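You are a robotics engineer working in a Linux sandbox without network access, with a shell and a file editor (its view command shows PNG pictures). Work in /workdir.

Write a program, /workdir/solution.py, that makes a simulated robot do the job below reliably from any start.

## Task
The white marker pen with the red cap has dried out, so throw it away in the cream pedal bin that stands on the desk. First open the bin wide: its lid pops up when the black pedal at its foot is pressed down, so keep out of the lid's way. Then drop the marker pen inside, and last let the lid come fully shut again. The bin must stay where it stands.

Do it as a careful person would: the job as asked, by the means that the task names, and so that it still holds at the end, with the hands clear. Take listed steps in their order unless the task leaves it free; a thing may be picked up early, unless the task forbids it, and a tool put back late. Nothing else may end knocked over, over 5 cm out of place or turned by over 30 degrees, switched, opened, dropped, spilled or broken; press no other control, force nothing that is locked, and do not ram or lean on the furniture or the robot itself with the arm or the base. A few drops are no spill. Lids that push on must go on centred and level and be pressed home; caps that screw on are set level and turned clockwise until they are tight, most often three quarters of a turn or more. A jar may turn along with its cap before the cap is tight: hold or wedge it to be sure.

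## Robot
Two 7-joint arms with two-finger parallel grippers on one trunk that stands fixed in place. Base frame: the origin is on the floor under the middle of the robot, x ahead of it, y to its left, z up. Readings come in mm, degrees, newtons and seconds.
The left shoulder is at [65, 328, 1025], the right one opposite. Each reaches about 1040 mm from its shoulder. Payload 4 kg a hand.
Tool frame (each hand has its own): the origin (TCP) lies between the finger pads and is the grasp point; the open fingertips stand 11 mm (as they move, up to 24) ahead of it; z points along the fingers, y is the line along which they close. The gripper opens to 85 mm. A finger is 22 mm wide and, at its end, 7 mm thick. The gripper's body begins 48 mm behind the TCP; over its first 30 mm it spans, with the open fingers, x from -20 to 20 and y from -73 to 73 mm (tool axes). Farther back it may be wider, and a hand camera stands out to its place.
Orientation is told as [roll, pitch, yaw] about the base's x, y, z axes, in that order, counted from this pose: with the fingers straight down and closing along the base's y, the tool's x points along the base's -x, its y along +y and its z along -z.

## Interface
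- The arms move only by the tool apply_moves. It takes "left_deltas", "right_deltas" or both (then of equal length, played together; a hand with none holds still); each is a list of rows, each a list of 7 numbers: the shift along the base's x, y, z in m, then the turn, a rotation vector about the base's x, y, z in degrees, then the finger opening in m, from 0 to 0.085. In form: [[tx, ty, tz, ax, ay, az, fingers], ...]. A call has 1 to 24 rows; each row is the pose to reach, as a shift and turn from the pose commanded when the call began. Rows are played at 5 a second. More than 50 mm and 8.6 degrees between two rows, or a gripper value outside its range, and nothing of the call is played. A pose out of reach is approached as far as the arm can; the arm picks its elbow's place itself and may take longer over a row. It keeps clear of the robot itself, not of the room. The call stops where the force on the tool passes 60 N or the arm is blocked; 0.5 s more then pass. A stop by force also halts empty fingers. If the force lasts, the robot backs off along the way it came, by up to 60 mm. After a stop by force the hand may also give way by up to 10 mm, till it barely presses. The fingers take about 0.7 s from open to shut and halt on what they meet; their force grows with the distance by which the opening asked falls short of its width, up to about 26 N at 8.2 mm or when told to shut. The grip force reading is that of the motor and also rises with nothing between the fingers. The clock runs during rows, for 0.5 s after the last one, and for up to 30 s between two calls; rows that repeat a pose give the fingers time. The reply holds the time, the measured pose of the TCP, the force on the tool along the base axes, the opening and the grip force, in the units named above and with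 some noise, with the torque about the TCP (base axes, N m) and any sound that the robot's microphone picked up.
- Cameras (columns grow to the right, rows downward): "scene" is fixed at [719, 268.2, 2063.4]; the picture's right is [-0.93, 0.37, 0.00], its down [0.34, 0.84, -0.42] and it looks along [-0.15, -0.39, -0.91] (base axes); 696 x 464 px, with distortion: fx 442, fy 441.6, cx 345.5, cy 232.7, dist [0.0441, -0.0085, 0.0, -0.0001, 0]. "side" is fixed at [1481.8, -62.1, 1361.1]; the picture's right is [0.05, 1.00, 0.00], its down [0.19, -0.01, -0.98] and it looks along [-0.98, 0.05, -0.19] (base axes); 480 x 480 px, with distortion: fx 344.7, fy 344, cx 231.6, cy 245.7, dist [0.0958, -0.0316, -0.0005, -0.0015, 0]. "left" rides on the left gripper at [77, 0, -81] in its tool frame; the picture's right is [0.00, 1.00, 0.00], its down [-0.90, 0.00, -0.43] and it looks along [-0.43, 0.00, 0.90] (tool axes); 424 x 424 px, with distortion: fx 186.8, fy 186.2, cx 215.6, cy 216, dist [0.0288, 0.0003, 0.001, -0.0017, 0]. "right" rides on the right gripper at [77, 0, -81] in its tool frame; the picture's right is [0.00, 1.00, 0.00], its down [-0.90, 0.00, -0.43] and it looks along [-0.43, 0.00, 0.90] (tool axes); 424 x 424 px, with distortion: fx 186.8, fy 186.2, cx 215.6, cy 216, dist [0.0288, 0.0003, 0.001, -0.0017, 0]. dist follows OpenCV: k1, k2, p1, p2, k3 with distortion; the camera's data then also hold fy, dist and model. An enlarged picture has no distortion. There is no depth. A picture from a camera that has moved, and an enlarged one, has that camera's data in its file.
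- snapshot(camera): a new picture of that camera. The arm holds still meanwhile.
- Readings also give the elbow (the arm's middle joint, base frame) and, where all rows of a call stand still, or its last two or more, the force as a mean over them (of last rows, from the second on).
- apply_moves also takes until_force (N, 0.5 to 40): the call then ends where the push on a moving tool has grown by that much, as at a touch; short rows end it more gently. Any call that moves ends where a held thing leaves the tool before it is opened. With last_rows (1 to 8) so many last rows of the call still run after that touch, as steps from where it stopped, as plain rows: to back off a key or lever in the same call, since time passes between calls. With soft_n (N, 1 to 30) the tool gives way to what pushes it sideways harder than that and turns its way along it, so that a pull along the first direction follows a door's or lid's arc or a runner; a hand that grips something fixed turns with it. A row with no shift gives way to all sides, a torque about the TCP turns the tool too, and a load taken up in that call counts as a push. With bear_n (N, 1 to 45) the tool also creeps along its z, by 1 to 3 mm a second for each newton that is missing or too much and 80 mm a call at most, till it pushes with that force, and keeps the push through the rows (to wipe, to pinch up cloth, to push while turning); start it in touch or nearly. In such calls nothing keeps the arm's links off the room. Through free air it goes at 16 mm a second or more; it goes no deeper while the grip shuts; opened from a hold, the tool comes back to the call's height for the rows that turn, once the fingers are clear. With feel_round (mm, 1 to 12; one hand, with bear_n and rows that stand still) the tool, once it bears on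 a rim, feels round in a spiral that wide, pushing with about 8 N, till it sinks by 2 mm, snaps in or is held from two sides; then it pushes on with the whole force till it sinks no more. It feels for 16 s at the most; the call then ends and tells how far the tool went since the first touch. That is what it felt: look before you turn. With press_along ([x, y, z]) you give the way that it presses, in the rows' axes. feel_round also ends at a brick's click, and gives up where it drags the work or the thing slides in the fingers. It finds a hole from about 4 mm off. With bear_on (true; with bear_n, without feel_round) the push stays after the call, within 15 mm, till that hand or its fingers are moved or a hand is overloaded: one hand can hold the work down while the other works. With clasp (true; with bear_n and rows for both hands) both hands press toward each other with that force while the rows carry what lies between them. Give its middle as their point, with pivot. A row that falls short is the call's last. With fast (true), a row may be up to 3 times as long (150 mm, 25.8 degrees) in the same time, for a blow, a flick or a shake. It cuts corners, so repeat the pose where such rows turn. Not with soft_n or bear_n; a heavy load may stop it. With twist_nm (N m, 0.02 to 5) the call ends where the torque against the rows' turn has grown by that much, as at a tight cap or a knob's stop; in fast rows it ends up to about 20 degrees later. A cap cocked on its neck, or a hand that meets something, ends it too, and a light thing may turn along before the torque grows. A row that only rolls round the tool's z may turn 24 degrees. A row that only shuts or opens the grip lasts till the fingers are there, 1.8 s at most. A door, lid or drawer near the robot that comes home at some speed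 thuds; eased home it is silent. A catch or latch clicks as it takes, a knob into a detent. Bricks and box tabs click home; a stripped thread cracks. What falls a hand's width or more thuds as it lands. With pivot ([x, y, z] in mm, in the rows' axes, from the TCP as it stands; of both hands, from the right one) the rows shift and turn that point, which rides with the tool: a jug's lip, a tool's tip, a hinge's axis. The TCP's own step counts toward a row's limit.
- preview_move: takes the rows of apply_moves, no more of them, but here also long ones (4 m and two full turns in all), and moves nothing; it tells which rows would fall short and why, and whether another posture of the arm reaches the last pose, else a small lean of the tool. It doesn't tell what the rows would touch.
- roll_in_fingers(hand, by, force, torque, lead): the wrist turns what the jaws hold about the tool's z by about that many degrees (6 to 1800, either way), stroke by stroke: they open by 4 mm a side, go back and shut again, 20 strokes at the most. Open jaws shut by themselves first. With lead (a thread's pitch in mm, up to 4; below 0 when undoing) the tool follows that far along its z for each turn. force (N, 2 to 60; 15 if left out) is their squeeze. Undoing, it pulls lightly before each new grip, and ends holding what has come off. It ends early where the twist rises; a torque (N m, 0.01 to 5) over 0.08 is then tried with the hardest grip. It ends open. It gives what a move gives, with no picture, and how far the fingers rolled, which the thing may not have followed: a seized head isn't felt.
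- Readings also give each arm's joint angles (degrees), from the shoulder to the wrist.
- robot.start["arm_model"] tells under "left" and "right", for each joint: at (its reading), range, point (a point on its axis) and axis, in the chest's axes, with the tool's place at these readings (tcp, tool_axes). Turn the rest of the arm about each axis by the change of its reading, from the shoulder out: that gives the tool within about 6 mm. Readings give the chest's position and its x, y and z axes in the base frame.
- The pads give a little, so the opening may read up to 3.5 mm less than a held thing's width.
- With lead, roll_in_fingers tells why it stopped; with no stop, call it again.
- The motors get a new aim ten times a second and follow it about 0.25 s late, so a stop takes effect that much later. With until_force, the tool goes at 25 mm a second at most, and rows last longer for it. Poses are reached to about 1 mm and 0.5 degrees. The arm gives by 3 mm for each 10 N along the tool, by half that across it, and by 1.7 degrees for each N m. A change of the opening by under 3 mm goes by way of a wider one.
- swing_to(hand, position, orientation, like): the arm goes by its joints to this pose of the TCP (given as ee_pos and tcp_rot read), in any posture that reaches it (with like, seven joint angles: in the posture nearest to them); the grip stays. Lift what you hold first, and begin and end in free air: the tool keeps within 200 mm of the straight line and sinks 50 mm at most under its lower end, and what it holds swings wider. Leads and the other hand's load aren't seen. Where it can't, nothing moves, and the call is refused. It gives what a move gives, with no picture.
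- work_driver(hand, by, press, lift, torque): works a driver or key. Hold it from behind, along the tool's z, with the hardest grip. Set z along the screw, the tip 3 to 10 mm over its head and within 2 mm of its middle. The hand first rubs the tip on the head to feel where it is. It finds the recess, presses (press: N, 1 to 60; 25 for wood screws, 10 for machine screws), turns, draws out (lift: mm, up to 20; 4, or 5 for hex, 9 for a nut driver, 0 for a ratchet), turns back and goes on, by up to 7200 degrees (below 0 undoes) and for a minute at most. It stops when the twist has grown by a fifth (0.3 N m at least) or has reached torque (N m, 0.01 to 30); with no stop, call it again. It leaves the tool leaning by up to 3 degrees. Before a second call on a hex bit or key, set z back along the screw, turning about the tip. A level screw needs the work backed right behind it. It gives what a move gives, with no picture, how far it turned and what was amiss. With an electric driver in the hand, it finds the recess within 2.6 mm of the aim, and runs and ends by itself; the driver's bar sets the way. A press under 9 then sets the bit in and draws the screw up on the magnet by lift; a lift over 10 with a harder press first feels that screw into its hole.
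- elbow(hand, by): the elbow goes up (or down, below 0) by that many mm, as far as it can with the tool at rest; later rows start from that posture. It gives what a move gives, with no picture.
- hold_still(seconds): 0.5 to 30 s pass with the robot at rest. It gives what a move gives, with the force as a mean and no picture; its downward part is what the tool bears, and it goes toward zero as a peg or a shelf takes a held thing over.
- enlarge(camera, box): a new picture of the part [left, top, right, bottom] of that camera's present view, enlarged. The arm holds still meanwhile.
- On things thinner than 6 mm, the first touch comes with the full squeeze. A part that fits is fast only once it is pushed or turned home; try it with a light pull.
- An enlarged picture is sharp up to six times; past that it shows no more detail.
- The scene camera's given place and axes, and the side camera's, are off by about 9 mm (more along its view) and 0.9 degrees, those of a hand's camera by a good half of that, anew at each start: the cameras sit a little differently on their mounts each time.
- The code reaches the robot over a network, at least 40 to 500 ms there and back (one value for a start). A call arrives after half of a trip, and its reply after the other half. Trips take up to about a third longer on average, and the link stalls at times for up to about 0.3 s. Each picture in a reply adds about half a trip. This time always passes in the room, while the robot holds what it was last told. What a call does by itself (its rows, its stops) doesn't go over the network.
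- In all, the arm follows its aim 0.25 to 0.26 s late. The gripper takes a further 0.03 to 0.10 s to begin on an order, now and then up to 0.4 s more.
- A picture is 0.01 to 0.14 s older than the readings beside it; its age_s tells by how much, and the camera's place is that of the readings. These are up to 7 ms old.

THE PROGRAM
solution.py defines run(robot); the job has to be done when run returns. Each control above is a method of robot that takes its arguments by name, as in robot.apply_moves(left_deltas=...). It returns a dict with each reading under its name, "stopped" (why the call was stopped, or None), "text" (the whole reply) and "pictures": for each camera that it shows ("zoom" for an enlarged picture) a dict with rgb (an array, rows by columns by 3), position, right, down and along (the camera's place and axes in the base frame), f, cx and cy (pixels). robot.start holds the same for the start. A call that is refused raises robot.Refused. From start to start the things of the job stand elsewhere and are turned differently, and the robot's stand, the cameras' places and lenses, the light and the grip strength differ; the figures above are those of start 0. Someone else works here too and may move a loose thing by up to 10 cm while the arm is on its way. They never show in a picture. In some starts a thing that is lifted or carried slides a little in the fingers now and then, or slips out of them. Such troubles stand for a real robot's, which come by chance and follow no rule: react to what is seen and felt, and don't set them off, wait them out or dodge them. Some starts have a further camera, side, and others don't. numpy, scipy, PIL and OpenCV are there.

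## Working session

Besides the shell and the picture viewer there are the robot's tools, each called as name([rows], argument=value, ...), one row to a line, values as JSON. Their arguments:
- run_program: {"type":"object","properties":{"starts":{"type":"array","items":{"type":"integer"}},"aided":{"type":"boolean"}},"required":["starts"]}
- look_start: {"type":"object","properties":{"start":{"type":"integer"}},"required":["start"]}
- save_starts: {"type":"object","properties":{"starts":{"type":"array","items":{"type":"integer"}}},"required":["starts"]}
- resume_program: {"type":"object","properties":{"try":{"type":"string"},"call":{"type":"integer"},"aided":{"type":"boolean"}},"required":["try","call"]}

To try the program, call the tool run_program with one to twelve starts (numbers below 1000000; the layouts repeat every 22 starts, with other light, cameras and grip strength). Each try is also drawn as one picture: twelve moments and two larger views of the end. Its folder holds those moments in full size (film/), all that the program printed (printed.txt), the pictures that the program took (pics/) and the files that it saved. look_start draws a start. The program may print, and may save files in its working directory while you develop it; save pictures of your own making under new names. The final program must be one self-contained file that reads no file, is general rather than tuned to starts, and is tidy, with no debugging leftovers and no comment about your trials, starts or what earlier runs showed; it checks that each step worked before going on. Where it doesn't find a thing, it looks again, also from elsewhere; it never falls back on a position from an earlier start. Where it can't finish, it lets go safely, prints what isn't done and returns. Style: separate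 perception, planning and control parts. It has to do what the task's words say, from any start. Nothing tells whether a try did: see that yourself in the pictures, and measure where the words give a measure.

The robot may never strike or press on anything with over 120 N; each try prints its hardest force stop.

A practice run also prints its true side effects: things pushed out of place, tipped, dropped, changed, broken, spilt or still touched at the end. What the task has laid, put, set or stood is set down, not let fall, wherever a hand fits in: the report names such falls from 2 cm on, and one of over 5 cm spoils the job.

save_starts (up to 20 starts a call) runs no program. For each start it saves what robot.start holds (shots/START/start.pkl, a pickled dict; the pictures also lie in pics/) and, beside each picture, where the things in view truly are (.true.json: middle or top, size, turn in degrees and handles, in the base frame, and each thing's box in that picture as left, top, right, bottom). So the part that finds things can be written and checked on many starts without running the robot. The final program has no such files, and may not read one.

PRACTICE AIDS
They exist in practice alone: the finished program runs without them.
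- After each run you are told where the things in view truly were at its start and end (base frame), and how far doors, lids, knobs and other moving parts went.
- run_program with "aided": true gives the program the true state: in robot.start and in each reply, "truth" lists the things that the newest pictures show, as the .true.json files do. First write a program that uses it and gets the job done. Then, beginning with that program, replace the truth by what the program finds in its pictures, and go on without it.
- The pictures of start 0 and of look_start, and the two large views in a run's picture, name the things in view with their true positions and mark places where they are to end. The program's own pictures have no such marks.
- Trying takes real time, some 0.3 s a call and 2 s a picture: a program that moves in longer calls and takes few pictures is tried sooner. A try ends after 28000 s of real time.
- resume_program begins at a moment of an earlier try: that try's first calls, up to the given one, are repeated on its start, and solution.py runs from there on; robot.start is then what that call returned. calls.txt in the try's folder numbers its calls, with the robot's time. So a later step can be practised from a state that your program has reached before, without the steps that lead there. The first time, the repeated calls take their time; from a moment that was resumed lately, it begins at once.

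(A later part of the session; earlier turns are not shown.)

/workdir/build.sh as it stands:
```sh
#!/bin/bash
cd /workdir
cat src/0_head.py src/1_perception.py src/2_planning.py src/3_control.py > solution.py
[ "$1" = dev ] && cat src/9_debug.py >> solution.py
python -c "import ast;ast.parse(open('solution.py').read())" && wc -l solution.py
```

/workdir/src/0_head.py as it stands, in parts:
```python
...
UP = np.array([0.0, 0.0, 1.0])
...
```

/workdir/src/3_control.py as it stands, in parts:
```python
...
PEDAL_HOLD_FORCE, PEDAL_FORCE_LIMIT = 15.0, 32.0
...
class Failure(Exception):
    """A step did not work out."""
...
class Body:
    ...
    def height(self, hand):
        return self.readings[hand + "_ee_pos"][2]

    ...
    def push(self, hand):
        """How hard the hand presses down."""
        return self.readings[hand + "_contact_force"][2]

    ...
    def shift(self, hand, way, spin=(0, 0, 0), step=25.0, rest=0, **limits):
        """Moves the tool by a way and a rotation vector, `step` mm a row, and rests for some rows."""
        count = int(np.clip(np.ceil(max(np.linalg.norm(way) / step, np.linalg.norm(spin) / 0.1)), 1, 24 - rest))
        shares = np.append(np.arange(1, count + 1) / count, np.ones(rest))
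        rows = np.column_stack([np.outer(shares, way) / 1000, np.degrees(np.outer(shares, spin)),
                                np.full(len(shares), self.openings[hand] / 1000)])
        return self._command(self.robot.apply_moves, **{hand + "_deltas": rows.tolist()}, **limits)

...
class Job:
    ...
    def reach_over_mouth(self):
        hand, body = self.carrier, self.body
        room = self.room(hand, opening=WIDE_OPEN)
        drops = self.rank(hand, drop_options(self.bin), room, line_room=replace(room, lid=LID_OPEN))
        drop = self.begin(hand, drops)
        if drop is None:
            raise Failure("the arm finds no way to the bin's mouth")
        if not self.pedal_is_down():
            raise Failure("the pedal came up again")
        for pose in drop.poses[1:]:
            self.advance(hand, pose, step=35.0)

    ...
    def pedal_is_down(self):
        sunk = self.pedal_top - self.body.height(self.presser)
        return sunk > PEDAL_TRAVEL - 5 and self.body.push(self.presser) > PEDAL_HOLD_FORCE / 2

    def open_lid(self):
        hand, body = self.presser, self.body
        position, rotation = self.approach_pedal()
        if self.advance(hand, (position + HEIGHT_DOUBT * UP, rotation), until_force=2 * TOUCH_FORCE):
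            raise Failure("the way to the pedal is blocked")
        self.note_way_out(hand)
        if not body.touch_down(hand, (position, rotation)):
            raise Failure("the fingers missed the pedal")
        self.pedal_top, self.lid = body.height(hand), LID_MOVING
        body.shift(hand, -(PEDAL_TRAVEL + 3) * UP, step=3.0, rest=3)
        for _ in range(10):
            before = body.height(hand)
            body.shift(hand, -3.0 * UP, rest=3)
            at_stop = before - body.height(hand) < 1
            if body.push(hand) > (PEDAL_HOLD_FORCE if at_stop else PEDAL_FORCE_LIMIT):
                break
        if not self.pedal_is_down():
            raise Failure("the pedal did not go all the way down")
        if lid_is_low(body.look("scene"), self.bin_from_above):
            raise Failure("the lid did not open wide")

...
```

run_program(starts=[93,89,95,64,60,58])

```text
start 93: the program ran to its end; ended at 169 s after 70 calls; force stops 0; side effects: none; picture: runs/021_start93/film.png
truly, at the start (base frame, mm): pedal bin lid middle [680.0, -99.0, 1113.0], turned to -0.0 degrees (shut 0.0, open 94.0); marker pen middle [615.0, 293.0, 759.0], turned -29.0 degrees
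truly, at the end (base frame, mm): pedal bin lid middle [680.0, -99.0, 1113.0], turned to -0.0 degrees (shut 0.0, open 94.0); marker pen middle [696.0, -136.0, 782.0], turned -61.0 degrees
truly, parts that move: pedal bin lid turns from 0 (shut) to 94 (open) degrees: -0 at the start, -0 to 68.2 on the way, -0 at the end; pedal turns from 0 (shut) to 6 (open) degrees: -0 at the start, -0 to 6.5 on the way, -0 at the end; fn key slides from 0 (shut) to 3 (open) mm: -0 at the start, -0 to -0 on the way, -0 at the end; alt key slides from 0 (shut) to 3 (open) mm: -0 at the start, -0 to -0 on the way, -0 at the end; ctrl key slides from 0 (shut) to 3 (open) mm: -0 at the start, -0 to -0 on the way, -0 at the end; z key slides from 0 (shut) to 3 (open) mm: -0 at the start, -0 to -0 on the way, -0 at the end; shift key slides from 0 (shut) to 3 (open) mm: -0 at the start, -0 to -0 on the way, -0 at the end; x key slides from 0 (shut) to 3 (open) mm: -0 at the start, -0 to -0 on the way, -0 at the end
Done: the pen is in the bin and the lid is shut.

start 89: the program ran to its end; ended at 256 s after 101 calls; force stops 0; side effects: none; picture: runs/021_start89/film.png
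truly, at the start (base frame, mm): pedal bin lid middle [630.0, -49.0, 1113.0], turned to -0.0 degrees (shut 0.0, open 94.0); marker pen middle [684.0, 194.0, 759.0], turned 83.0 degrees
truly, at the end (base frame, mm): pedal bin lid middle [630.0, -49.0, 1113.0], turned to -0.0 degrees (shut 0.0, open 94.0); marker pen middle [639.0, -50.0, 783.0], turned 107.0 degrees
truly, parts that move: pedal bin lid turns from 0 (shut) to 94 (open) degrees: -0 at the start, -0 to 68.2 on the way, -0 at the end; pedal turns from 0 (shut) to 6 (open) degrees: -0 at the start, -0 to 6.5 on the way, -0 at the end; space key slides from 0 (shut) to 3 (open) mm: -0 at the start, -0 to -0 on the way, -0 at the end; second alt key slides from 0 (shut) to 3 (open) mm: -0 at the start, -0 to -0 on the way, -0 at the end; second fn key slides from 0 (shut) to 3 (open) mm: -0 at the start, -0 to -0 on the way, -0 at the end; alt key slides from 0 (shut) to 3 (open) mm: -0 at the start, -0 to -0 on the way, -0 at the end; n key slides from 0 (shut) to 3 (open) mm: -0 at the start, -0 to -0 on the way, -0 at the end; m key slides from 0 (shut) to 3 (open) mm: -0 at the start, -0 to -0 on the way, -0 at the end
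Setback: the pen slipped out of the fingers.
Done: the pen is in the bin and the lid is shut.

start 95: the program ran to its end; ended at 167 s after 67 calls; force stops 0; side effects: none; picture: runs/021_start95/film.png
truly, at the start (base frame, mm): pedal bin lid middle [680.0, -99.0, 1113.0], turned to -0.0 degrees (shut 0.0, open 94.0); marker pen middle [569.0, 311.0, 759.0], turned 73.0 degrees
truly, at the end (base frame, mm): pedal bin lid middle [680.0, -99.0, 1113.0], turned to -0.0 degrees (shut 0.0, open 94.0); marker pen middle [712.0, -132.0, 783.0], turned 115.0 degrees
truly, parts that move: pedal bin lid turns from 0 (shut) to 94 (open) degrees: -0 at the start, -0 to 68.2 on the way, -0 at the end; pedal turns from 0 (shut) to 6 (open) degrees: -0 at the start, -0 to 6.5 on the way, -0 at the end; alt key slides from 0 (shut) to 3 (open) mm: -0 at the start, -0 to -0 on the way, -0 at the end; fn key slides from 0 (shut) to 3 (open) mm: -0 at the start, -0 to -0 on the way, -0 at the end; ctrl key slides from 0 (shut) to 3 (open) mm: -0 at the start, -0 to -0 on the way, -0 at the end; space key slides from 0 (shut) to 3 (open) mm: -0 at the start, -0 to -0 on the way, -0 at the end; z key slides from 0 (shut) to 3 (open) mm: -0 at the start, -0 to -0 on the way, -0 at the end; x key slides from 0 (shut) to 3 (open) mm: -0 at the start, -0 to -0 on the way, -0 at the end
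Done: the pen is in the bin and the lid is shut.

start 64: the program ran to its end; ended at 180 s after 67 calls; force stops 0; side effects: none; picture: runs/021_start64/film.png
truly, at the start (base frame, mm): pedal bin lid middle [630.0, -49.0, 1113.0], turned to -0.0 degrees (shut 0.0, open 94.0); marker pen middle [551.0, 286.0, 759.0], turned 36.0 degrees
truly, at the end (base frame, mm): pedal bin lid middle [630.0, -49.0, 1113.0], turned to -0.0 degrees (shut 0.0, open 94.0); marker pen middle [674.0, -69.0, 783.0], turned 136.0 degrees
truly, parts that move: pedal bin lid turns from 0 (shut) to 94 (open) degrees: -0 at the start, -0 to 68.2 on the way, -0 at the end; pedal turns from 0 (shut) to 6 (open) degrees: -0 at the start, -0 to 6.5 on the way, -0 at the end; space key slides from 0 (shut) to 3 (open) mm: -0 at the start, -0 to -0 on the way, -0 at the end; alt key slides from 0 (shut) to 3 (open) mm: -0 at the start, -0 to -0 on the way, -0 at the end; fn key slides from 0 (shut) to 3 (open) mm: -0 at the start, -0 to -0 on the way, -0 at the end; ctrl key slides from 0 (shut) to 3 (open) mm: -0 at the start, -0 to -0 on the way, -0 at the end; second alt key slides from 0 (shut) to 3 (open) mm: -0 at the start, -0 to -0 on the way, -0 at the end; v key slides from 0 (shut) to 3 (open) mm: -0 at the start, -0 to -0 on the way, -0 at the end
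Done: the pen is in the bin and the lid is shut.

start 60: the program ran to its end; ended at 175 s after 66 calls; force stops 0; side effects: none; picture: runs/021_start60/film.png
truly, at the start (base frame, mm): pedal bin lid middle [680.0, -49.0, 1113.0], turned to -0.0 degrees (shut 0.0, open 94.0); marker pen middle [729.0, 267.0, 759.0], turned -45.0 degrees
truly, at the end (base frame, mm): pedal bin lid middle [680.0, -49.0, 1113.0], turned to -0.0 degrees (shut 0.0, open 94.0); marker pen middle [693.0, -51.0, 783.0], turned -59.0 degrees
truly, parts that move: pedal bin lid turns from 0 (shut) to 94 (open) degrees: -0 at the start, -0 to 68.2 on the way, -0 at the end; pedal turns from 0 (shut) to 6 (open) degrees: -0 at the start, -0 to 6.5 on the way, -0 at the end; alt key slides from 0 (shut) to 3 (open) mm: -0 at the start, -0 to -0 on the way, -0 at the end; fn key slides from 0 (shut) to 3 (open) mm: -0 at the start, -0 to -0 on the way, -0 at the end; space key slides from 0 (shut) to 3 (open) mm: -0 at the start, -0 to -0 on the way, -0 at the end; ctrl key slides from 0 (shut) to 3 (open) mm: -0 at the start, -0 to -0 on the way, -0 at the end; x key slides from 0 (shut) to 3 (open) mm: -0 at the start, -0 to -0 on the way, -0 at the end; c key slides from 0 (shut) to 3 (open) mm: -0 at the start, -0 to -0 on the way, -0 at the end
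Done: the pen is in the bin and the lid is shut.

start 58: the program ran to its end; ended at 342 s after 146 calls; force stops 0; side effects: none; picture: runs/021_start58/film.png
truly, at the start (base frame, mm): pedal bin lid middle [600.0, -199.0, 1113.0], turned to -0.0 degrees (shut 0.0, open 94.0); marker pen middle [661.0, 241.0, 759.0], turned 58.0 degrees; pedal bin middle [600.0, -200.0, 922.0], turned 176.0 degrees; insulating tape middle [610.0, 400.0, 759.0], turned 90.0 degrees
truly, at the end (base frame, mm): pedal bin lid middle [600.0, -199.0, 1113.0], turned to -0.0 degrees (shut 0.0, open 94.0); marker pen middle [619.0, -239.0, 782.0], turned -79.0 degrees; pedal bin middle [600.0, -200.0, 922.0], turned 176.0 degrees; insulating tape middle [610.0, 400.0, 759.0], turned 90.0 degrees
truly, parts that move: pedal bin lid turns from 0 (shut) to 94 (open) degrees: -0 at the start, -0 to 68.2 on the way, -0 at the end; pedal turns from 0 (shut) to 6 (open) degrees: -0 at the start, -0 to 6.5 on the way, -0 at the end; space key slides from 0 (shut) to 3 (open) mm: -0 at the start, -0 to -0 on the way, -0 at the end; second alt key slides from 0 (shut) to 3 (open) mm: -0 at the start, -0 to -0 on the way, -0 at the end; second fn key slides from 0 (shut) to 3 (open) mm: -0 at the start, -0 to -0 on the way, -0 at the end; m key slides from 0 (shut) to 3 (open) mm: -0 at the start, -0 to -0 on the way, -0 at the end; n key slides from 0 (shut) to 3 (open) mm: -0 at the start, -0 to -0 on the way, -0 at the end; comma key slides from 0 (shut) to 3 (open) mm: -0 at the start, -0 to -0 on the way, -0 at the end
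Setback: the pen slipped out of the fingers.
Setback: the pedal came up again.
Done: the pen is in the bin and the lid is shut.
```

```bash
cd /workdir && python ev.py runs/021_* && cat lg.sh && ./lg.sh runs/021_start58 210 | sed -n '1,400p' | grep -n -A70 '## open_lid' | head -130
```

```text
021_start58 _low:F !reach_over_mouth the pen slipped out of the fingers find_pen #9=None find_pen #10=None find_pen #11=None find_pen #12=None find_pen #13=None find_pen #14=None find_pen #15=None find_pen #16=None find_pen #17=None find_pen #18=None _low:F _bin:T _bin:T shut:T | Done: the pe
021_start60 _low:F _bin:T _bin:T thud@release_lid shut:T | Done: the pe
021_start64 _low:F _bin:T _bin:T thud@release_lid shut:T | Done: the pe
021_start89 !fetch_pen the pen slipped out of the fingers _low:F _bin:T _bin:T thud@release_lid shut:T | Done: the pe
021_start93 rank_options=[] rank_options=[] measure_pen #5=None _low:F _bin:T _bin:T shut:T | Done: the pe
021_start95 _low:F _bin:T _bin:T thud@release_lid shut:T | Done: the pe
#!/bin/bash
# lg.sh run_dir : compact log
sed 's/pedal bin //g; s/marker //g' $1/log.txt | grep -v rank_options | cut -c1-${2:-200}
41:## open_lid [] t 49.1
42-## approach_pedal [] t 49.1
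43-   plan_press_and_drop -> (opt c2.8 q[53, 60, -9, 49, 50, 94, -120], 20 opts, opt c2.2 q[-17, 33, -37, 59, -27, 73, 71]) [4.8s]
44-   plan_path -> [[-6, 50, -31, 53, 24, 81, 103]] [0.0s]
45-  t 57.1 l swing [673.8, 262.8, 942.4] F [0.1, 0.3, -0.6] w 16.7 q [-6, 50, -30, 53, 24, 81, 103]  dq 1 | other z 1129.4 F -0.9   
46-   plan_path -> [[100, 0, 58, 104, 38, 88, 45], [75, 24, 34, 85, 24, 92, -39], [53, 60, -9, 49, 50, 94, -120]] [2.3s]
47-  t 61.6 r swing [369.9, -318.2, 1144.4] F [-0.7, 0.6, 0.0] w 0.0 q [109, -26, 60, 96, 36, 100, 102]  dq 2 | other z 942.0 F -0.2   
48-  t 63.7 r swing [371.5, -299.8, 1144.1] F [-0.6, -0.6, 0.3] w 0.0 q [101, -13, 56, 100, 36, 94, 74]  dq 4 | other z 942.0 F -0.1   
49-  t 66.0 r swing [378.3, -289.1, 1130.1] F [-0.1, -0.5, 0.1] w 0.0 q [96, 0, 55, 104, 37, 88, 45]  dq 4 | other z 942.0 F -0.1   
50-  t 68.2 r swing [383.6, -243.9, 1136.7] F [0.0, -0.1, -0.3] w 0.0 q [92, 8, 51, 97, 33, 90, 17]  dq 0 | other z 942.0 F -0.3   
51-  t 70.4 r swing [392.6, -199.1, 1122.9] F [0.9, -0.1, -0.3] w 0.0 q [82, 16, 40, 91, 29, 91, -11]  dq 2 | other z 942.0 F -0.7   
52-  t 72.6 r swing [405.0, -156.5, 1090.1] F [-0.3, 0.1, -0.4] w 0.0 q [74, 24, 33, 85, 24, 92, -39]  dq 2 | other z 942.0 F -0.5   
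53-  t 74.7 r swing [465.1, -77.0, 1062.6] F [0.3, -0.9, 0.0] w 0.0 q [68, 36, 20, 73, 33, 92, -66]  dq 0 | other z 942.0 F -0.1   
54-  t 76.8 r swing [514.9, -5.8, 1002.1] F [0.1, -0.5, 0.4] w 0.0 q [61, 48, 6, 61, 41, 93, -93]  dq 1 | other z 942.0 F 0.7   
55-  t 79.0 r swing [557.9, 40.0, 923.1] F [-0.1, -0.4, -0.1] w 0.0 q [54, 60, -6, 49, 48, 93, -119]  dq 3 | other z 942.0 F -1.1   
56-   measure_pedal #6 -> [ 598.  -203.5  753.    85.9] [0.2s]
57-  t 84.7 r line [590.5, -40.2, 843.0] F [0.0, 0.4, 1.5] w 0.0 q [47, 60, -5, 67, 52, 77, -127]  | other z 942.0 F 0.2   
58-  t 87.8 r line [593.0, -42.0, 818.4] F [-0.1, 0.9, 0.3] w 0.0 q [47, 62, -5, 67, 52, 75, -129]  | other z 942.0 F 0.0 stopped in row 13 (right hand): the force on the tool changed by as much as was asked; the 
59-  t 91.2 r line [593.0, -42.3, 790.4] F [-4.5, -1.2, 8.9] w 0.0 q [48, 65, -4, 66, 52, 73, -131]  | other z 942.2 F -0.9  ['heard: click'] 
60-  t 92.6 r line [592.9, -42.3, 790.3] F [-4.6, -0.3, 13.3] w 0.0 q [48, 65, -4, 66, 52, 73, -131]  | other z 942.3 F -0.5   
61-  t 94.0 r line [592.9, -42.3, 790.2] F [-5.9, -2.1, 18.3] w 0.0 q [48, 65, -4, 66, 52, 73, -131]  | other z 942.4 F -0.1   
62-   lid_is_low #7 -> False [0.5s]
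63-## drop_pen [] t 94.0
64-## reach_over_mouth [] t 94.0
65-   plan_path -> [[-17, 33, -37, 59, -28, 73, 71]] [0.0s]
66-  t 101.1 l swing [650.2, 165.9, 1053.0] F [-0.2, 0.3, -0.8] w 0.2 q [-11, 42, -34, 56, -2, 78, 87]  dq 1 | other z 791.2 F 3.0   
67-!! FAILURE in reach_over_mouth the pen slipped out of the fingers
68-## reach_over_mouth [] t 101.1
69-   plan_path -> [[-16, 32, -35, 59, -29, 74, 71]] [0.0s]
70-  t 105.2 l swing [620.4, 88.7, 1203.1] F [-0.2, -0.2, 0.5] w 0.2 q [-17, 32, -36, 60, -28, 73, 71]  dq 1 | other z 791.4 F 4.4   
71-!! FAILURE in reach_over_mouth the pedal came up again
72-!! FAILURE in drop_pen the pedal came up again
73-!! FAILURE in throw_pen_away the pedal came up again
74-## throw_pen_away [] t 105.2
75-## clear_away [] t 105.2
76-## release_lid [] t 105.2
77-  t 106.4 r line [593.4, -42.3, 797.9] F [-1.5, -1.2, 4.2] w 0.0 q [48, 64, -4, 66, 52, 74, -131]  | other z 1203.1 F -0.2   
78-  t 107.6 r line [593.7, -42.3, 806.6] F [-3.4, -0.6, 8.9] w 0.0 q [48, 63, -4, 66, 52, 74, -130]  | other z 1203.1 F 0.2   
79-  t 112.9 r line [593.5, -42.2, 814.1] F [-3.9, -1.3, 9.9] w 0.0 q [48, 63, -3, 66, 52, 75, -130]  | other z 1203.1 F -0.4   
80-  t 118.3 r line [593.7, -42.2, 818.2] F [-2.2, -1.8, 6.0] w 0.0 q [48, 62, -3, 66, 51, 75, -129]  | other z 1203.1 F -1.0   
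81-  t 123.7 r line [593.7, -42.2, 819.9] F [-0.6, -0.9, 0.3] w 0.0 q [48, 62, -3, 66, 51, 75, -129]  | other z 1202.9 F 0.1   
82-  t 129.1 r line [594.0, -41.5, 825.7] F [-0.5, -0.2, -1.2] w 0.0 q [48, 62, -3, 66, 51, 75, -128]  | other z 1203.0 F -0.8   
83-  t 129.9 r line [590.5, -42.5, 841.8] F [0.4, -0.9, 0.0] w 0.0 q [48, 59, -4, 67, 50, 76, -127]  | other z 1203.0 F -0.3   
84-  t 131.5 r line [557.0, 40.7, 923.6] F [0.4, 0.0, 0.3] w 0.0 q [55, 60, -6, 48, 48, 93, -119]  | other z 1202.9 F -0.6   
85-## park [] t 131.5
86-   plan_path -> [[67, 48, 14, 69, 44, 102, -44], [84, 10, 37, 96, 33, 98, 41], [117, -42, 60, 93, 37, 107, 128]] [2.2s]
87-  t 136.4 r swing [516.7, -13.0, 977.7] F [0.6, -0.5, -1.0] w 0.0 q [61, 54, 4, 59, 46, 97, -82]  dq 1 | other z 1202.9 F 0.3   
88-  t 139.1 r swing [472.3, -75.0, 1035.6] F [-0.7, 0.2, -0.2] w 0.0 q [66, 48, 14, 69, 44, 102, -44]  dq 0 | other z 1202.9 F -0.4   
89-  t 141.3 r swing [434.4, -118.2, 1102.2] F [-0.6, -0.8, -1.3] w 0.0 q [72, 36, 20, 78, 41, 101, -16]  dq 1 | other z 1202.9 F -0.9   
90-  t 143.5 r swing [394.7, -176.1, 1137.6] F [0.6, -0.4, 0.6] w 0.0 q [77, 23, 28, 87, 37, 100, 12]  dq 2 | other z 1202.9 F -0.3   
91-  t 145.7 r swing [354.7, -237.4, 1142.7] F [0.2, 0.1, -0.7] w 0.0 q [80, 10, 33, 96, 34, 98, 40]  dq 4 | other z 1202.9 F 0.3   
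92-  t 148.0 r swing [345.1, -271.8, 1181.2] F [0.4, 0.1, -0.5] w 0.0 q [89, -6, 40, 94, 34, 101, 71]  dq 5 | other z 1202.9 F -0.2   
93-  t 150.3 r swing [353.5, -311.7, 1175.8] F [0.3, 0.7, -0.2] w 0.0 q [102, -23, 52, 94, 35, 103, 102]  dq 3 | other z 1203.0 F 0.1   
94-  t 152.5 r swing [373.3, -335.8, 1129.1] F [0.6, -0.2, 0.0] w 0.0 q [116, -42, 60, 93, 37, 107, 128]  dq 0 | other z 1203.0 F 0.4   
95-   plan_path -> [[109, -33, 67, 93, 31, 100, 139]] [0.0s]
96-  t 154.7 l swing [497.1, 59.5, 1180.6] F [0.7, 0.0, -0.9] w 0.2 q [15, 16, -10, 68, -14, 80, 88]  dq 0 | other z 1129.4 F -0.1   
97-  t 156.8 l swing [403.9, 131.7, 1227.9] F [0.1, 0.3, -0.4] w 0.2 q [37, 0, 6, 76, 1, 87, 105]  dq 9 | other z 1129.3 F 0.4   
98-  t 159.3 l swing [362.5, 249.5, 1228.8] F [-0.1, 0.4, 0.4] w 0.2 q [75, -16, 40, 85, 15, 93, 124]  dq 2 | other z 1129.4 F 0.3   
99-  t 161.6 l swing [374.2, 335.6, 1129.2] F [-1.2, -0.6, 0.7] w 0.2 q [109, -33, 66, 93, 31, 100, 139]  dq 0 | other z 1129.5 F -0.1   
100-## spot_bin [] t 161.6
101-   find_bin #8 -> [ 635.  -193.   762.5   86. ] [2.1s]
102-## locate_pen [] t 161.6
103-## park [] t 161.6
104-   find_pen #9 -> None [0.1s]
105-   find_pen #10 -> None [0.0s]
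106-   find_pen #11 -> None [0.0s]
107-   find_pen #12 -> None [0.0s]
108-   find_pen #13 -> None [0.0s]
109-   find_pen #14 -> None [0.0s]
110-   find_pen #15 -> None [0.2s]
111-   find_pen #16 -> None [0.0s]
--
151:## open_lid [] t 224.5
152-## approach_pedal [] t 224.5
153-   plan_press_and_drop -> (opt c2.8 q[53, 60, -9, 49, 50, 94, -120], 20 opts, opt c2.2 q[-7, 29, -16, 60, -41, 78, 77]) [5.6s]
154-   plan_path -> [[-6, 58, -38, 38, 45, 84, 115]] [0.0s]
155-  t 234.2 l swing [766.2, 343.6, 951.9] F [0.3, 0.3, -0.3] w 16.8 q [-6, 58, -38, 38, 45, 84, 115]  dq 0 | other z 1129.4 F 0.4   
156-   plan_path -> [[96, 1, 52, 100, 40, 92, 29], [64, 39, 18, 87, 29, 87, -43], [53, 60, -9, 49, 50, 94, -120]] [2.5s]
157-  t 239.1 r swing [371.9, -320.6, 1156.5] F [-0.3, 0.5, 0.5] w 0.0 q [108, -26, 58, 95, 37, 101, 97]  dq 2 | other z 952.0 F -0.8   
158-  t 241.5 r swing [376.8, -299.7, 1167.0] F [-0.5, 0.3, 0.9] w 0.0 q [98, -12, 52, 97, 38, 95, 64]  dq 5 | other z 952.1 F -0.4   
159-  t 244.1 r swing [387.4, -280.0, 1158.7] F [-0.5, -0.9, 0.6] w 0.0 q [93, 1, 49, 100, 40, 92, 29]  dq 3 | other z 952.1 F 0.6   
160-  t 246.8 r swing [407.3, -192.6, 1112.6] F [-0.1, 0.3, -0.4] w 0.0 q [79, 20, 33, 93, 35, 90, -8]  dq 2 | other z 952.1 F 1.1   
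161-  t 249.3 r swing [427.8, -141.2, 980.2] F [0.1, -0.5, 0.7] w 0.0 q [64, 39, 18, 87, 30, 87, -43]  dq 0 | other z 952.1 F 0.4   
162-  t 252.0 r swing [500.6, -38.1, 955.6] F [-0.2, 0.1, -0.4] w 0.0 q [60, 50, 6, 68, 39, 90, -81]  dq 2 | other z 952.1 F -0.7   
163-  t 254.9 r swing [557.0, 40.3, 922.7] F [-0.3, -0.1, -0.3] w 0.0 q [54, 60, -6, 49, 48, 93, -119]  dq 3 | other z 952.1 F 0.7   
164-   measure_pedal #24 -> [ 598.5 -203.5  753.    85.9] [0.2s]
165-  t 260.8 r line [592.8, -42.6, 842.1] F [0.4, 0.0, -0.3] w 0.0 q [47, 60, -5, 67, 52, 77, -127]  | other z 952.1 F -0.3   
166-  t 263.9 r line [593.2, -40.8, 818.4] F [0.7, 0.1, 0.3] w 0.0 q [47, 62, -5, 66, 52, 75, -129]  | other z 952.1 F -0.6 stopped in row 13 (right hand): the force on the tool changed by as much as was asked; the
167-  t 267.3 r line [593.1, -41.4, 790.1] F [0.3, -0.6, 7.7] w 0.0 q [48, 65, -4, 66, 52, 73, -131]  | other z 952.2 F -0.2  ['heard: click'] 
168-  t 268.7 r line [593.0, -41.4, 790.0] F [-2.2, -0.4, 12.9] w 0.0 q [48, 65, -4, 66, 52, 73, -131]  | other z 952.3 F 0.2   
169-  t 270.1 r line [593.0, -41.3, 789.9] F [-4.4, -0.5, 17.3] w 0.0 q [48, 65, -4, 66, 52, 73, -131]  | other z 952.4 F 0.4   
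170-   lid_is_low #25 -> False [0.5s]
171-## drop_pen [] t 270.1
172-## reach_over_mouth [] t 270.1
173-   plan_path -> [[-20, 34, -45, 59, -22, 72, 68]] [0.0s]
174-  t 275.3 l swing [701.9, 204.8, 1051.5] F [0.0, 1.3, -1.2] w 16.8 q [-13, 46, -40, 48, 11, 78, 92]  dq 1 | other z 789.9 F 17.8   
175-  t 277.9 l swing [620.0, 88.4, 1203.1] F [0.4, 0.1, -0.7] w 16.8 q [-21, 34, -45, 59, -22, 72, 68]  dq 0 | other z 789.9 F 17.6   
176-  t 280.1 l line [604.3, -161.1, 1188.3] F [-0.5, 0.1, -0.8] w 16.8 q [13, 40, -36, 49, -12, 58, 47]  | other z 789.9 F 17.9   
177-  t 281.2 l line [602.3, -178.7, 1144.0] F [0.0, 0.2, 0.6] w 16.8 q [14, 42, -37, 55, -12, 52, 48]  | other z 789.9 F 17.0   
178-  t 283.0 l line [602.1, -178.6, 1144.1] F [0.7, 0.2, -0.2] w 85.1 q [14, 42, -37, 55, -12, 52, 49]  | other z 789.9 F 17.2  ['heard: thud'] 
179-   pen_in_bin #26 -> True [0.0s]
180-  t 284.9 l line [603.5, -160.3, 1187.7] F [-0.2, 0.0, 0.1] w 85.1 q [13, 40, -36, 49, -12, 59, 47]  | other z 789.9 F 17.2   
181-   pen_in_bin #27 -> True [0.0s]
182-## shut_lid [] t 284.9
183-## release_lid [] t 284.9
184-  t 287.6 l line [621.2, 89.9, 1203.0] F [0.3, -0.8, 0.7] w 85.1 q [-21, 34, -45, 60, -22, 72, 68]  | other z 789.9 F 17.3   
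185-  t 288.8 r line [593.3, -41.3, 790.0] F [-2.7, -1.8, 8.5] w 0.0 q [48, 65, -4, 66, 52, 74, -131]  | other z 1201.7 F 0.2   
186-  t 290.0 r line [592.0, -41.4, 792.3] F [-0.2, -1.0, 2.0] w 0.0 q [48, 64, -4, 66, 52, 73, -131]  | other z 1201.5 F -0.1   
187-  t 291.2 r line [592.0, -41.1, 800.0] F [-1.4, 0.4, 5.3] w 0.0 q [48, 64, -4, 66, 52, 74, -130]  | other z 1201.6 F 0.3   
188-  t 292.4 r line [592.4, -40.9, 808.2] F [-2.3, 0.3, 8.3] w 0.0 q [48, 63, -4, 66, 51, 74, -130]  | other z 1201.6 F -1.0   
189-  t 297.8 r line [592.2, -41.0, 815.6] F [-4.5, -1.6, 10.6] w 0.0 q [48, 62, -4, 66, 51, 75, -129]  | other z 1201.7 F -0.5   
190-  t 303.2 r line [592.2, -41.0, 818.3] F [-0.1, 0.6, 4.2] w 0.0 q [48, 62, -4, 66, 51, 75, -129]  | other z 1201.6 F 0.7   
191-  t 308.6 r line [592.3, -41.3, 821.4] F [0.7, 0.1, 0.7] w 0.0 q [48, 62, -4, 66, 51, 75, -128]  | other z 1201.5 F 0.6   
192-  t 309.4 r line [592.2, -42.7, 842.3] F [-0.6, -1.1, -0.1] w 0.0 q [48, 59, -4, 67, 50, 76, -126]  | other z 1201.5 F 0.5   
193-  t 311.1 r line [558.3, 40.6, 922.0] F [-0.6, 0.1, 0.5] w 0.0 q [54, 61, -6, 48, 48, 93, -119]  | other z 1201.5 F 0.7   
194-   lid_is_shut #28 -> True [0.5s]
195-## clear_away [] t 311.1
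196-## release_lid [] t 311.1
197-## park [] t 311.1
198-   plan_path -> [[67, 49, 14, 69, 44, 102, -44], [84, 11, 37, 96, 33, 98, 41], [117, -42, 60, 93, 37, 107, 128]] [2.3s]
199-  t 316.7 r swing [518.3, -14.3, 977.7] F [-0.4, -0.6, 0.3] w 0.0 q [61, 54, 5, 59, 46, 97, -82]  dq 1 | other z 1201.5 F 0.0   
200-  t 319.3 r swing [472.8, -76.0, 1035.5] F [0.0, 0.0, 0.2] w 0.0 q [67, 49, 14, 69, 44, 102, -44]  dq 0 | other z 1201.5 F 0.0   
201-  t 321.5 r swing [435.3, -119.3, 1101.2] F [0.1, 0.2, -1.3] w 0.0 q [72, 36, 21, 78, 41, 101, -16]  dq 1 | other z 1201.5 F 0.1   
202-  t 323.7 r swing [394.7, -176.4, 1137.8] F [-0.1, 0.4, 0.6] w 0.0 q [77, 23, 28, 87, 37, 100, 12]  dq 1 | other z 1201.5 F -0.1   
203-  t 325.9 r swing [354.7, -237.8, 1142.8] F [0.0, 0.3, 0.7] w 0.0 q [80, 10, 32, 96, 34, 99, 40]  dq 5 | other z 1201.5 F 0.5   
204-  t 328.2 r swing [345.6, -272.2, 1180.9] F [0.7, -0.1, -0.5] w 0.0 q [89, -6, 40, 95, 34, 100, 71]  dq 6 | other z 1201.5 F -0.3   
205-  t 330.5 r swing [353.2, -311.5, 1175.9] F [-0.5, 0.7, -0.3] w 0.0 q [103, -23, 52, 94, 35, 103, 101]  dq 3 | other z 1201.5 F 0.5   
206-  t 332.7 r swing [373.8, -335.6, 1129.4] F [-0.1, -0.5, -0.9] w 0.0 q [116, -42, 60, 93, 37, 107, 129]  dq 0 | other z 1201.5 F 1.1   
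207-   plan_path -> [[109, -33, 67, 93, 31, 100, 139]] [0.0s]
208-  t 334.9 l swing [502.1, 55.4, 1168.4] F [0.4, 0.7, 0.8] w 85.1 q [11, 17, -18, 68, -8, 78, 86]  dq 1 | other z 1129.6 F -1.5   
```

View /workdir/runs/021_start58/film.png

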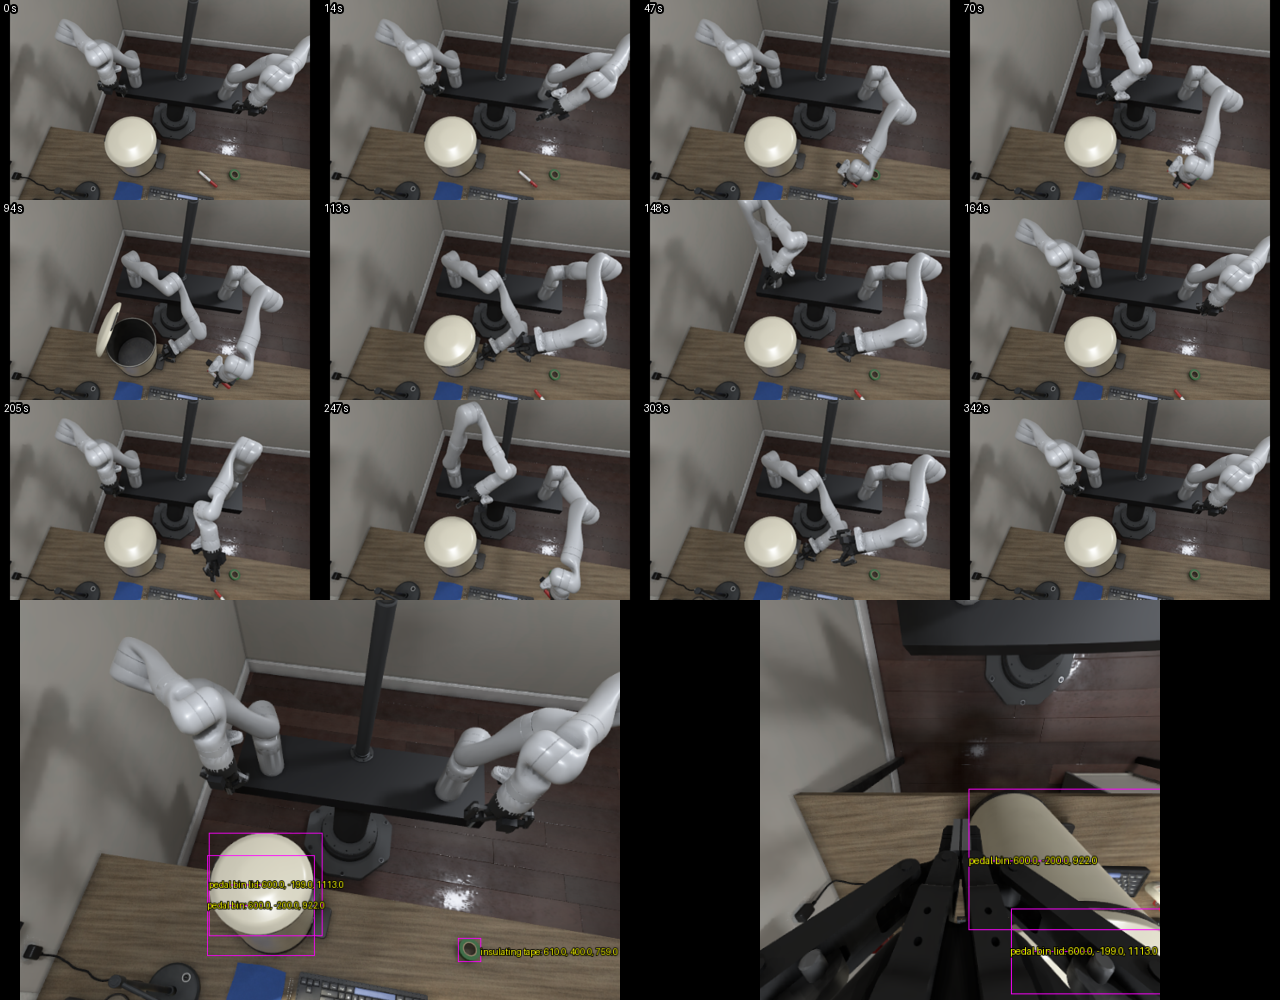

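```bash
cd /workdir && ./lg.sh runs/021_start93 170 | sed -n '1,48p'; echo; ./lg.sh runs/021_start89 170 | grep -B8 -A6 '!! FAILURE in fetch'; grep -l 'FAILURE in reach_over_mouth the pen slipped' runs/*/log.txt | while read f; do echo $f; grep -B2 -A4 'FAILURE in reach_over_mouth the pen slipped' $f | cut -c1-170 | grep '^  t'; done
```

```text
  t 1.9 l line [373.8, 335.4, 1129.0] F [-0.2, -0.2, -0.5] w 0.2 q [109, -33, 67, 93, 31, 100, 140]  | other z 1129.2 F -0.2   
   camera_offset -> [ 3.6 -1.6 -1.2] [1.2s]
  t 5.4 r line [373.7, -335.3, 1129.2] F [0.7, 0.1, -0.4] w 0.0 q [117, -42, 60, 93, 37, 107, 128]  | other z 1129.0 F 0.2   
   camera_offset -> [ 5.2 -2.6  0.6] [1.0s]
## throw_pen_away [] t 5.4
## clear_away [] t 5.4
## release_lid [] t 5.4
## park [] t 5.4
## spot_bin [] t 5.4
   find_bin #1 -> [659.  -91.  752.5 -10. ] [1.4s]
## locate_pen [] t 5.4
## park [] t 5.4
   find_pen #2 -> [589.7 305.5 761.5 -30.7] [0.4s]
## inspect_bin [] t 5.4
  t 11.3 l line [373.8, 335.4, 1129.0] F [0.2, -0.5, 0.4] w 85.2 q [109, -33, 67, 93, 31, 100, 140]  | other z 1129.2 F 0.0   
   plan_path -> [[137, -69, 85, 57, 17, 79, 66]] [0.0s]
  t 15.9 l swing [504.4, 266.1, 1156.2] F [-0.1, -0.1, 0.4] w 85.2 q [123, -52, 75, 75, 25, 90, 102]  dq 1 | other z 1129.2 F 0.5   
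  t 18.6 l swing [662.1, 222.6, 1126.7] F [-0.3, 0.2, -1.6] w 85.2 q [138, -69, 86, 56, 16, 80, 67]  dq 1 | other z 1129.2 F -0.1   
   measure_bin #3 -> ([ 682.5 -103.5  753.    89.7], True) [1.0s]
## share_out [] t 18.6
   plan_press_and_drop -> (opt c3.6 q[53, 61, -15, 49, 61, 81, -62], 20 opts, opt c2.9 q[137, -62, 84, 59, 16, 68, 55]) [4.9s]
   choose_roles -> (left, right, 20 opts, opt c2.9 q[137, -62, 84, 59, 16, 68, 55]) [7.3s]
## fetch_pen [] t 18.6
## approach_pen [] t 18.6
  t 28.9 l line [661.7, 222.8, 1126.9] F [0.1, -0.3, -0.5] w 31.6 q [137, -69, 86, 57, 16, 79, 67]  | other z 1129.2 F -1.1   
   plan_path -> [[147, -53, 114, 84, 50, 75, -7]] [0.0s]
  t 34.6 l swing [622.9, 226.7, 977.9] F [0.3, 0.0, 0.4] w 31.6 q [142, -61, 100, 70, 34, 77, 30]  dq 1 | other z 1129.2 F -0.3   
  t 37.3 l swing [587.1, 308.6, 893.1] F [-0.4, 0.6, -0.8] w 31.6 q [147, -54, 113, 84, 50, 75, -7]  dq 1 | other z 1129.2 F -0.1   
## locate_pen [] t 37.3
   find_pen #4 -> [618.9 292.8 762.  -30.3] [0.3s]
  t 39.3 l line [619.3, 293.6, 809.2] F [0.3, 0.3, -1.2] w 31.6 q [152, -63, 118, 81, 57, 70, -10]  | other z 1129.2 F -0.4   
   measure_pen #5 -> None [0.6s]
  t 41.7 l line [585.8, 308.9, 894.8] F [-0.2, -0.2, -0.4] w 31.6 q [146, -54, 112, 84, 51, 76, -8]  | other z 1129.1 F 0.0   
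## locate_pen [] t 41.7
   find_pen #6 -> [630.4 211.1 762.  -32. ] [0.4s]
   plan_path -> [[143, -58, 101, 98, 65, 63, -25]] [0.0s]
  t 46.5 l swing [592.2, 234.7, 885.7] F [-0.9, 0.2, -0.6] w 31.6 q [144, -58, 101, 98, 65, 62, -25]  dq 0 | other z 1129.2 F -0.5   
## locate_pen [] t 46.5
   find_pen #7 -> [631.2 209.2 762.  -32. ] [0.2s]
  t 48.6 l line [628.7, 211.4, 812.5] F [0.1, 0.2, -0.2] w 31.6 q [150, -65, 109, 94, 72, 58, -27]  | other z 1129.2 F 0.1   
   measure_pen #8 -> [629.4 210.  762.  -32. ] [0.5s]
  t 50.3 l line [625.9, 212.9, 806.1] F [1.1, 0.1, -0.7] w 31.6 q [150, -66, 109, 95, 73, 57, -28]  | other z 1129.2 F 0.4   
  t 53.9 l line [626.4, 210.4, 775.4] F [-0.6, 1.0, -0.1] w 31.6 q [151, -68, 112, 96, 76, 54, -30]  | other z 1129.2 F 0.2 stopped in row 14 (left hand): the force on th
  t 54.7 l line [626.4, 210.6, 777.5] F [0.5, -0.6, 0.1] w 31.6 q [151, -68, 112, 96, 76, 55, -30]  | other z 1129.2 F 0.4   
  t 56.4 l line [626.5, 210.6, 777.5] F [0.4, 0.1, 0.3] w 17.0 q [151, -68, 112, 96, 76, 55, -30]  | other z 1129.2 F 0.2   
  t 57.5 l line [628.9, 212.4, 812.9] F [0.6, 0.0, 0.3] w 17.0 q [150, -65, 109, 94, 72, 58, -27]  | other z 1129.2 F 0.2   
  t 59.0 l line [590.7, 236.2, 884.6] F [0.1, 0.2, -0.8] w 17.0 q [143, -58, 101, 99, 65, 62, -25]  | other z 1129.1 F 0.6   
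## open_lid [] t 59.0

   measure_pen #5 -> [682.4 190.  768.5  82.6] [0.5s]
  t 49.0 l line [682.7, 193.8, 812.5] F [1.1, 0.2, 0.3] w 31.6 q [-18, 75, -72, 58, 54, 76, 62]  | other z 1129.3 F 0.2   
  t 53.4 l line [682.8, 193.7, 775.6] F [0.7, 0.4, 0.4] w 31.6 q [-18, 78, -71, 60, 56, 73, 62]  | other z 1129.3 F 0.4 stopped in row 18 (left hand): the force on the to
  t 54.5 l line [682.7, 194.0, 777.3] F [1.0, 0.0, 0.0] w 31.6 q [-18, 78, -71, 60, 56, 73, 62]  | other z 1129.3 F -0.8   
  t 56.1 l line [682.7, 194.0, 777.5] F [0.8, -0.2, -0.6] w 16.6 q [-18, 78, -71, 60, 56, 73, 62]  | other z 1129.3 F -0.7   
  t 57.2 l line [682.7, 207.3, 782.7] F [0.2, -0.5, -0.1] w 16.6 q [-19, 77, -71, 60, 56, 73, 63]  | other z 1129.3 F 0.5   
  t 58.5 l line [683.7, 206.8, 818.1] F [0.3, -0.4, -1.2] w 16.1 q [-18, 74, -72, 57, 53, 78, 64]  | other z 1129.3 F 0.6   
  t 61.7 l line [682.9, 211.2, 826.6] F [-0.1, -0.8, 0.2] w 0.0 q [-19, 73, -71, 57, 52, 78, 64]  | other z 1129.3 F -1.4   
!! FAILURE in fetch_pen the pen slipped out of the fingers
!! FAILURE in throw_pen_away the pen slipped out of the fingers
## throw_pen_away [] t 61.7
## clear_away [] t 61.7
## release_lid [] t 61.7
  t 63.3 l line [681.1, 252.6, 892.1] F [0.0, 1.4, -0.7] w 0.0 q [-22, 69, -75, 54, 50, 85, 68]  | other z 1129.3 F 0.0   
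## park [] t 63.3
runs/021_start58/log.txt
  t 101.1 l swing [650.2, 165.9, 1053.0] F [-0.2, 0.3, -0.8] w 0.2 q [-11, 42, -34, 56, -2, 78, 87]  dq 1 | other z 791.2 F 3.0   
  t 105.2 l swing [620.4, 88.7, 1203.1] F [-0.2, -0.2, 0.5] w 0.2 q [-17, 32, -36, 60, -28, 73, 71]  dq 1 | other z 791.4 F 4.4   
```

```bash
cd /workdir && python - <<'EOF'
def sub(path, old, new):
    s=open(path).read(); assert s.count(old)==1,(path,old,s.count(old)); open(path,'w').write(s.replace(old,new))
C='src/3_control.py'
sub(C,'''        if not self.pedal_is_down():
            raise Failure("the pedal came up again")
''','''        if not self.pedal_is_down():
            self.press_pedal_home()
''')
sub(C,'''    def open_lid(self):
''','''    def press_pedal_home(self):
        """Presses on, a little at a time, till the pedal is held firmly against its stop."""
        hand, body = self.presser, self.body
        for _ in range(10):
            before = body.height(hand)
            body.shift(hand, -3.0 * UP, rest=3)
            at_stop = before - body.height(hand) < 1
            if body.push(hand) > (PEDAL_HOLD_FORCE if at_stop else PEDAL_FORCE_LIMIT):
                break
        if not self.pedal_is_down():
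            raise Failure("the pedal did not go all the way down")

    def open_lid(self):
''')
sub(C,'''step=3.0, rest=3)
        for _ in range(10):
            before = body.height(hand)
            body.shift(hand, -3.0 * UP, rest=3)
            at_stop = before - body.height(hand) < 1
            if body.push(hand) > (PEDAL_HOLD_FORCE if at_stop else PEDAL_FORCE_LIMIT):
                break
        if not self.pedal_is_down():
            raise Failure("the pedal did not go all the way down")
''','''step=3.0, rest=3)
        self.press_pedal_home()
''')
EOF
./build.sh dev; sed -n '/def reach_over_mouth/,/def release_lid/p' src/3_control.py; grep -n '' runs/021_start58/calls.txt | sed -n '40,52p' | cut -c1-160
```

```text
1347 solution.py
    def reach_over_mouth(self):
        hand, body = self.carrier, self.body
        room = self.room(hand, opening=WIDE_OPEN)
        drops = self.rank(hand, drop_options(self.bin), room, line_room=replace(room, lid=LID_OPEN))
        drop = self.begin(hand, drops)
        if drop is None:
            raise Failure("the arm finds no way to the bin's mouth")
        if not self.pedal_is_down():
            self.press_pedal_home()
        for pose in drop.poses[1:]:
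            self.advance(hand, pose, step=35.0)

    def drop_pen(self):
        """Lets the pen go in the bin's mouth. One that slips on the way may be inside too, so it looks."""
        hand, body = self.carrier, self.body
        try:
            self.reach_over_mouth()
        except Slip as slip:
            print(f"Setback: {slip}.")
            self.withdraw(hand)
            self.reach_over_mouth()
        body.let_go(hand, WIDE_OPEN)
        inside = pen_in_bin(body.look(hand), self.bin)
        body.line(hand, self.ways_out[hand].pop())
        if not (pen_in_bin(body.look(hand), self.bin) or inside):
            raise Failure("the pen is not to be seen in the bin")

    # Working the lid

    def approach_pedal(self):
        """Takes the pen out of the way and the other hand over the pedal; gives the pose that touches it."""
        body, presser, carrier = self.body, self.presser, self.carrier
        body.grip(presser, 0.0)
        plan = plan_press_and_drop(body.arms[presser], body.arms[carrier], body.postures(), self.bin,
                                   body.loads[carrier])
        if plan is None:
            raise Failure("the two arms find no room at the bin")
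        press, self.drops = plan
        room = self.room(carrier, lid=LID_MOVING, other_arm=joined(body.arms[presser], press.postures, 0.0))
        waits = self.rank(carrier, waiting_options(self.bin, body.pose(carrier)), room, then=self.drops)
        if not (self.begin(carrier, waits) and self.begin(presser, [press])):
            raise Failure("the arm finds no way to the pedal")
        pose = measure_pedal(body.look(presser), self.bin)
        if pose is None:
            raise Failure("the pedal is not where it was")
        return press_poses(pose, press.poses[0][1])[1]

    def pedal_is_down(self):
        sunk = self.pedal_top - self.body.height(self.presser)
        return sunk > PEDAL_TRAVEL - 5 and self.body.push(self.presser) > PEDAL_HOLD_FORCE / 2

    def press_pedal_home(self):
        """Presses on, a little at a time, till the pedal is held firmly against its stop."""
        hand, body = self.presser, self.body
        for _ in range(10):
            before = body.height(hand)
            body.shift(hand, -3.0 * UP, rest=3)
            at_stop = before - body.height(hand) < 1
            if body.push(hand) > (PEDAL_HOLD_FORCE if at_stop else PEDAL_FORCE_LIMIT):
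                break
        if not self.pedal_is_down():
            raise Failure("the pedal did not go all the way down")

    def open_lid(self):
        hand, body = self.presser, self.body
        position, rotation = self.approach_pedal()
        if self.advance(hand, (position + HEIGHT_DOUBT * UP, rotation), until_force=2 * TOUCH_FORCE):
            raise Failure("the way to the pedal is blocked")
        self.note_way_out(hand)
        if not body.touch_down(hand, (position, rotation)):
            raise Failure("the fingers missed the pedal")
        self.pedal_top, self.lid = body.height(hand), LID_MOVING
        body.shift(hand, -(PEDAL_TRAVEL + 3) * UP, step=3.0, rest=3)
        self.press_pedal_home()
        if lid_is_low(body.look("scene"), self.bin_from_above):
            raise Failure("the lid did not open wide")

    def release_lid(self):
40:40 94.0 s apply_moves
41:41 94.1 s snapshot
42:42 99.3 s swing_to
43:43 101.1 s apply_moves
44:44 105.2 s swing_to
45:45 106.4 s apply_moves
46:46 107.6 s apply_moves
47:47 112.9 s apply_moves
48:48 118.3 s apply_moves
49:49 123.7 s apply_moves
50:50 129.1 s apply_moves
51:51 129.9 s apply_moves
52:52 131.5 s apply_moves
```

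run_program(starts=[58,100,101,102,103,104,105,106,107,108,109,110])

```text
start 58: the simulator could not run this start; take another

start 100: the simulator could not run this start; take another

start 101: the simulator could not run this start; take another

start 102: the simulator could not run this start; take another

start 103: the simulator could not run this start; take another

start 104: the program ran to its end; ended at 170 s after 65 calls; force stops 0; side effects: none; picture: runs/022_start104/film.png
truly, at the start (base frame, mm): pedal bin lid middle [680.0, -49.0, 1113.0], turned to -0.0 degrees (shut 0.0, open 94.0); marker pen middle [729.0, 267.0, 759.0], turned -45.0 degrees
truly, at the end (base frame, mm): pedal bin lid middle [680.0, -49.0, 1113.0], turned to -0.0 degrees (shut 0.0, open 94.0); marker pen middle [691.0, -45.0, 783.0], turned -59.0 degrees
truly, parts that move: pedal bin lid turns from 0 (shut) to 94 (open) degrees: -0 at the start, -0 to 68.2 on the way, -0 at the end; pedal turns from 0 (shut) to 6 (open) degrees: -0 at the start, -0 to 6.5 on the way, -0 at the end; fn key slides from 0 (shut) to 3 (open) mm: -0 at the start, -0 to -0 on the way, -0 at the end; ctrl key slides from 0 (shut) to 3 (open) mm: -0 at the start, -0 to -0 on the way, -0 at the end; alt key slides from 0 (shut) to 3 (open) mm: -0 at the start, -0 to -0 on the way, -0 at the end; shift key slides from 0 (shut) to 3 (open) mm: -0 at the start, -0 to -0 on the way, -0 at the end; space key slides from 0 (shut) to 3 (open) mm: -0 at the start, -0 to -0 on the way, -0 at the end; z key slides from 0 (shut) to 3 (open) mm: -0 at the start, -0 to -0 on the way, -0 at the end
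Done: the pen is in the bin and the lid is shut.

start 105: the simulator could not run this start; take another

start 106: the simulator could not run this start; take another

start 107: the simulator could not run this start; take another

start 108: the simulator could not run this start; take another

start 109: the simulator could not run this start; take another

start 110: the simulator could not run this start; take another
```

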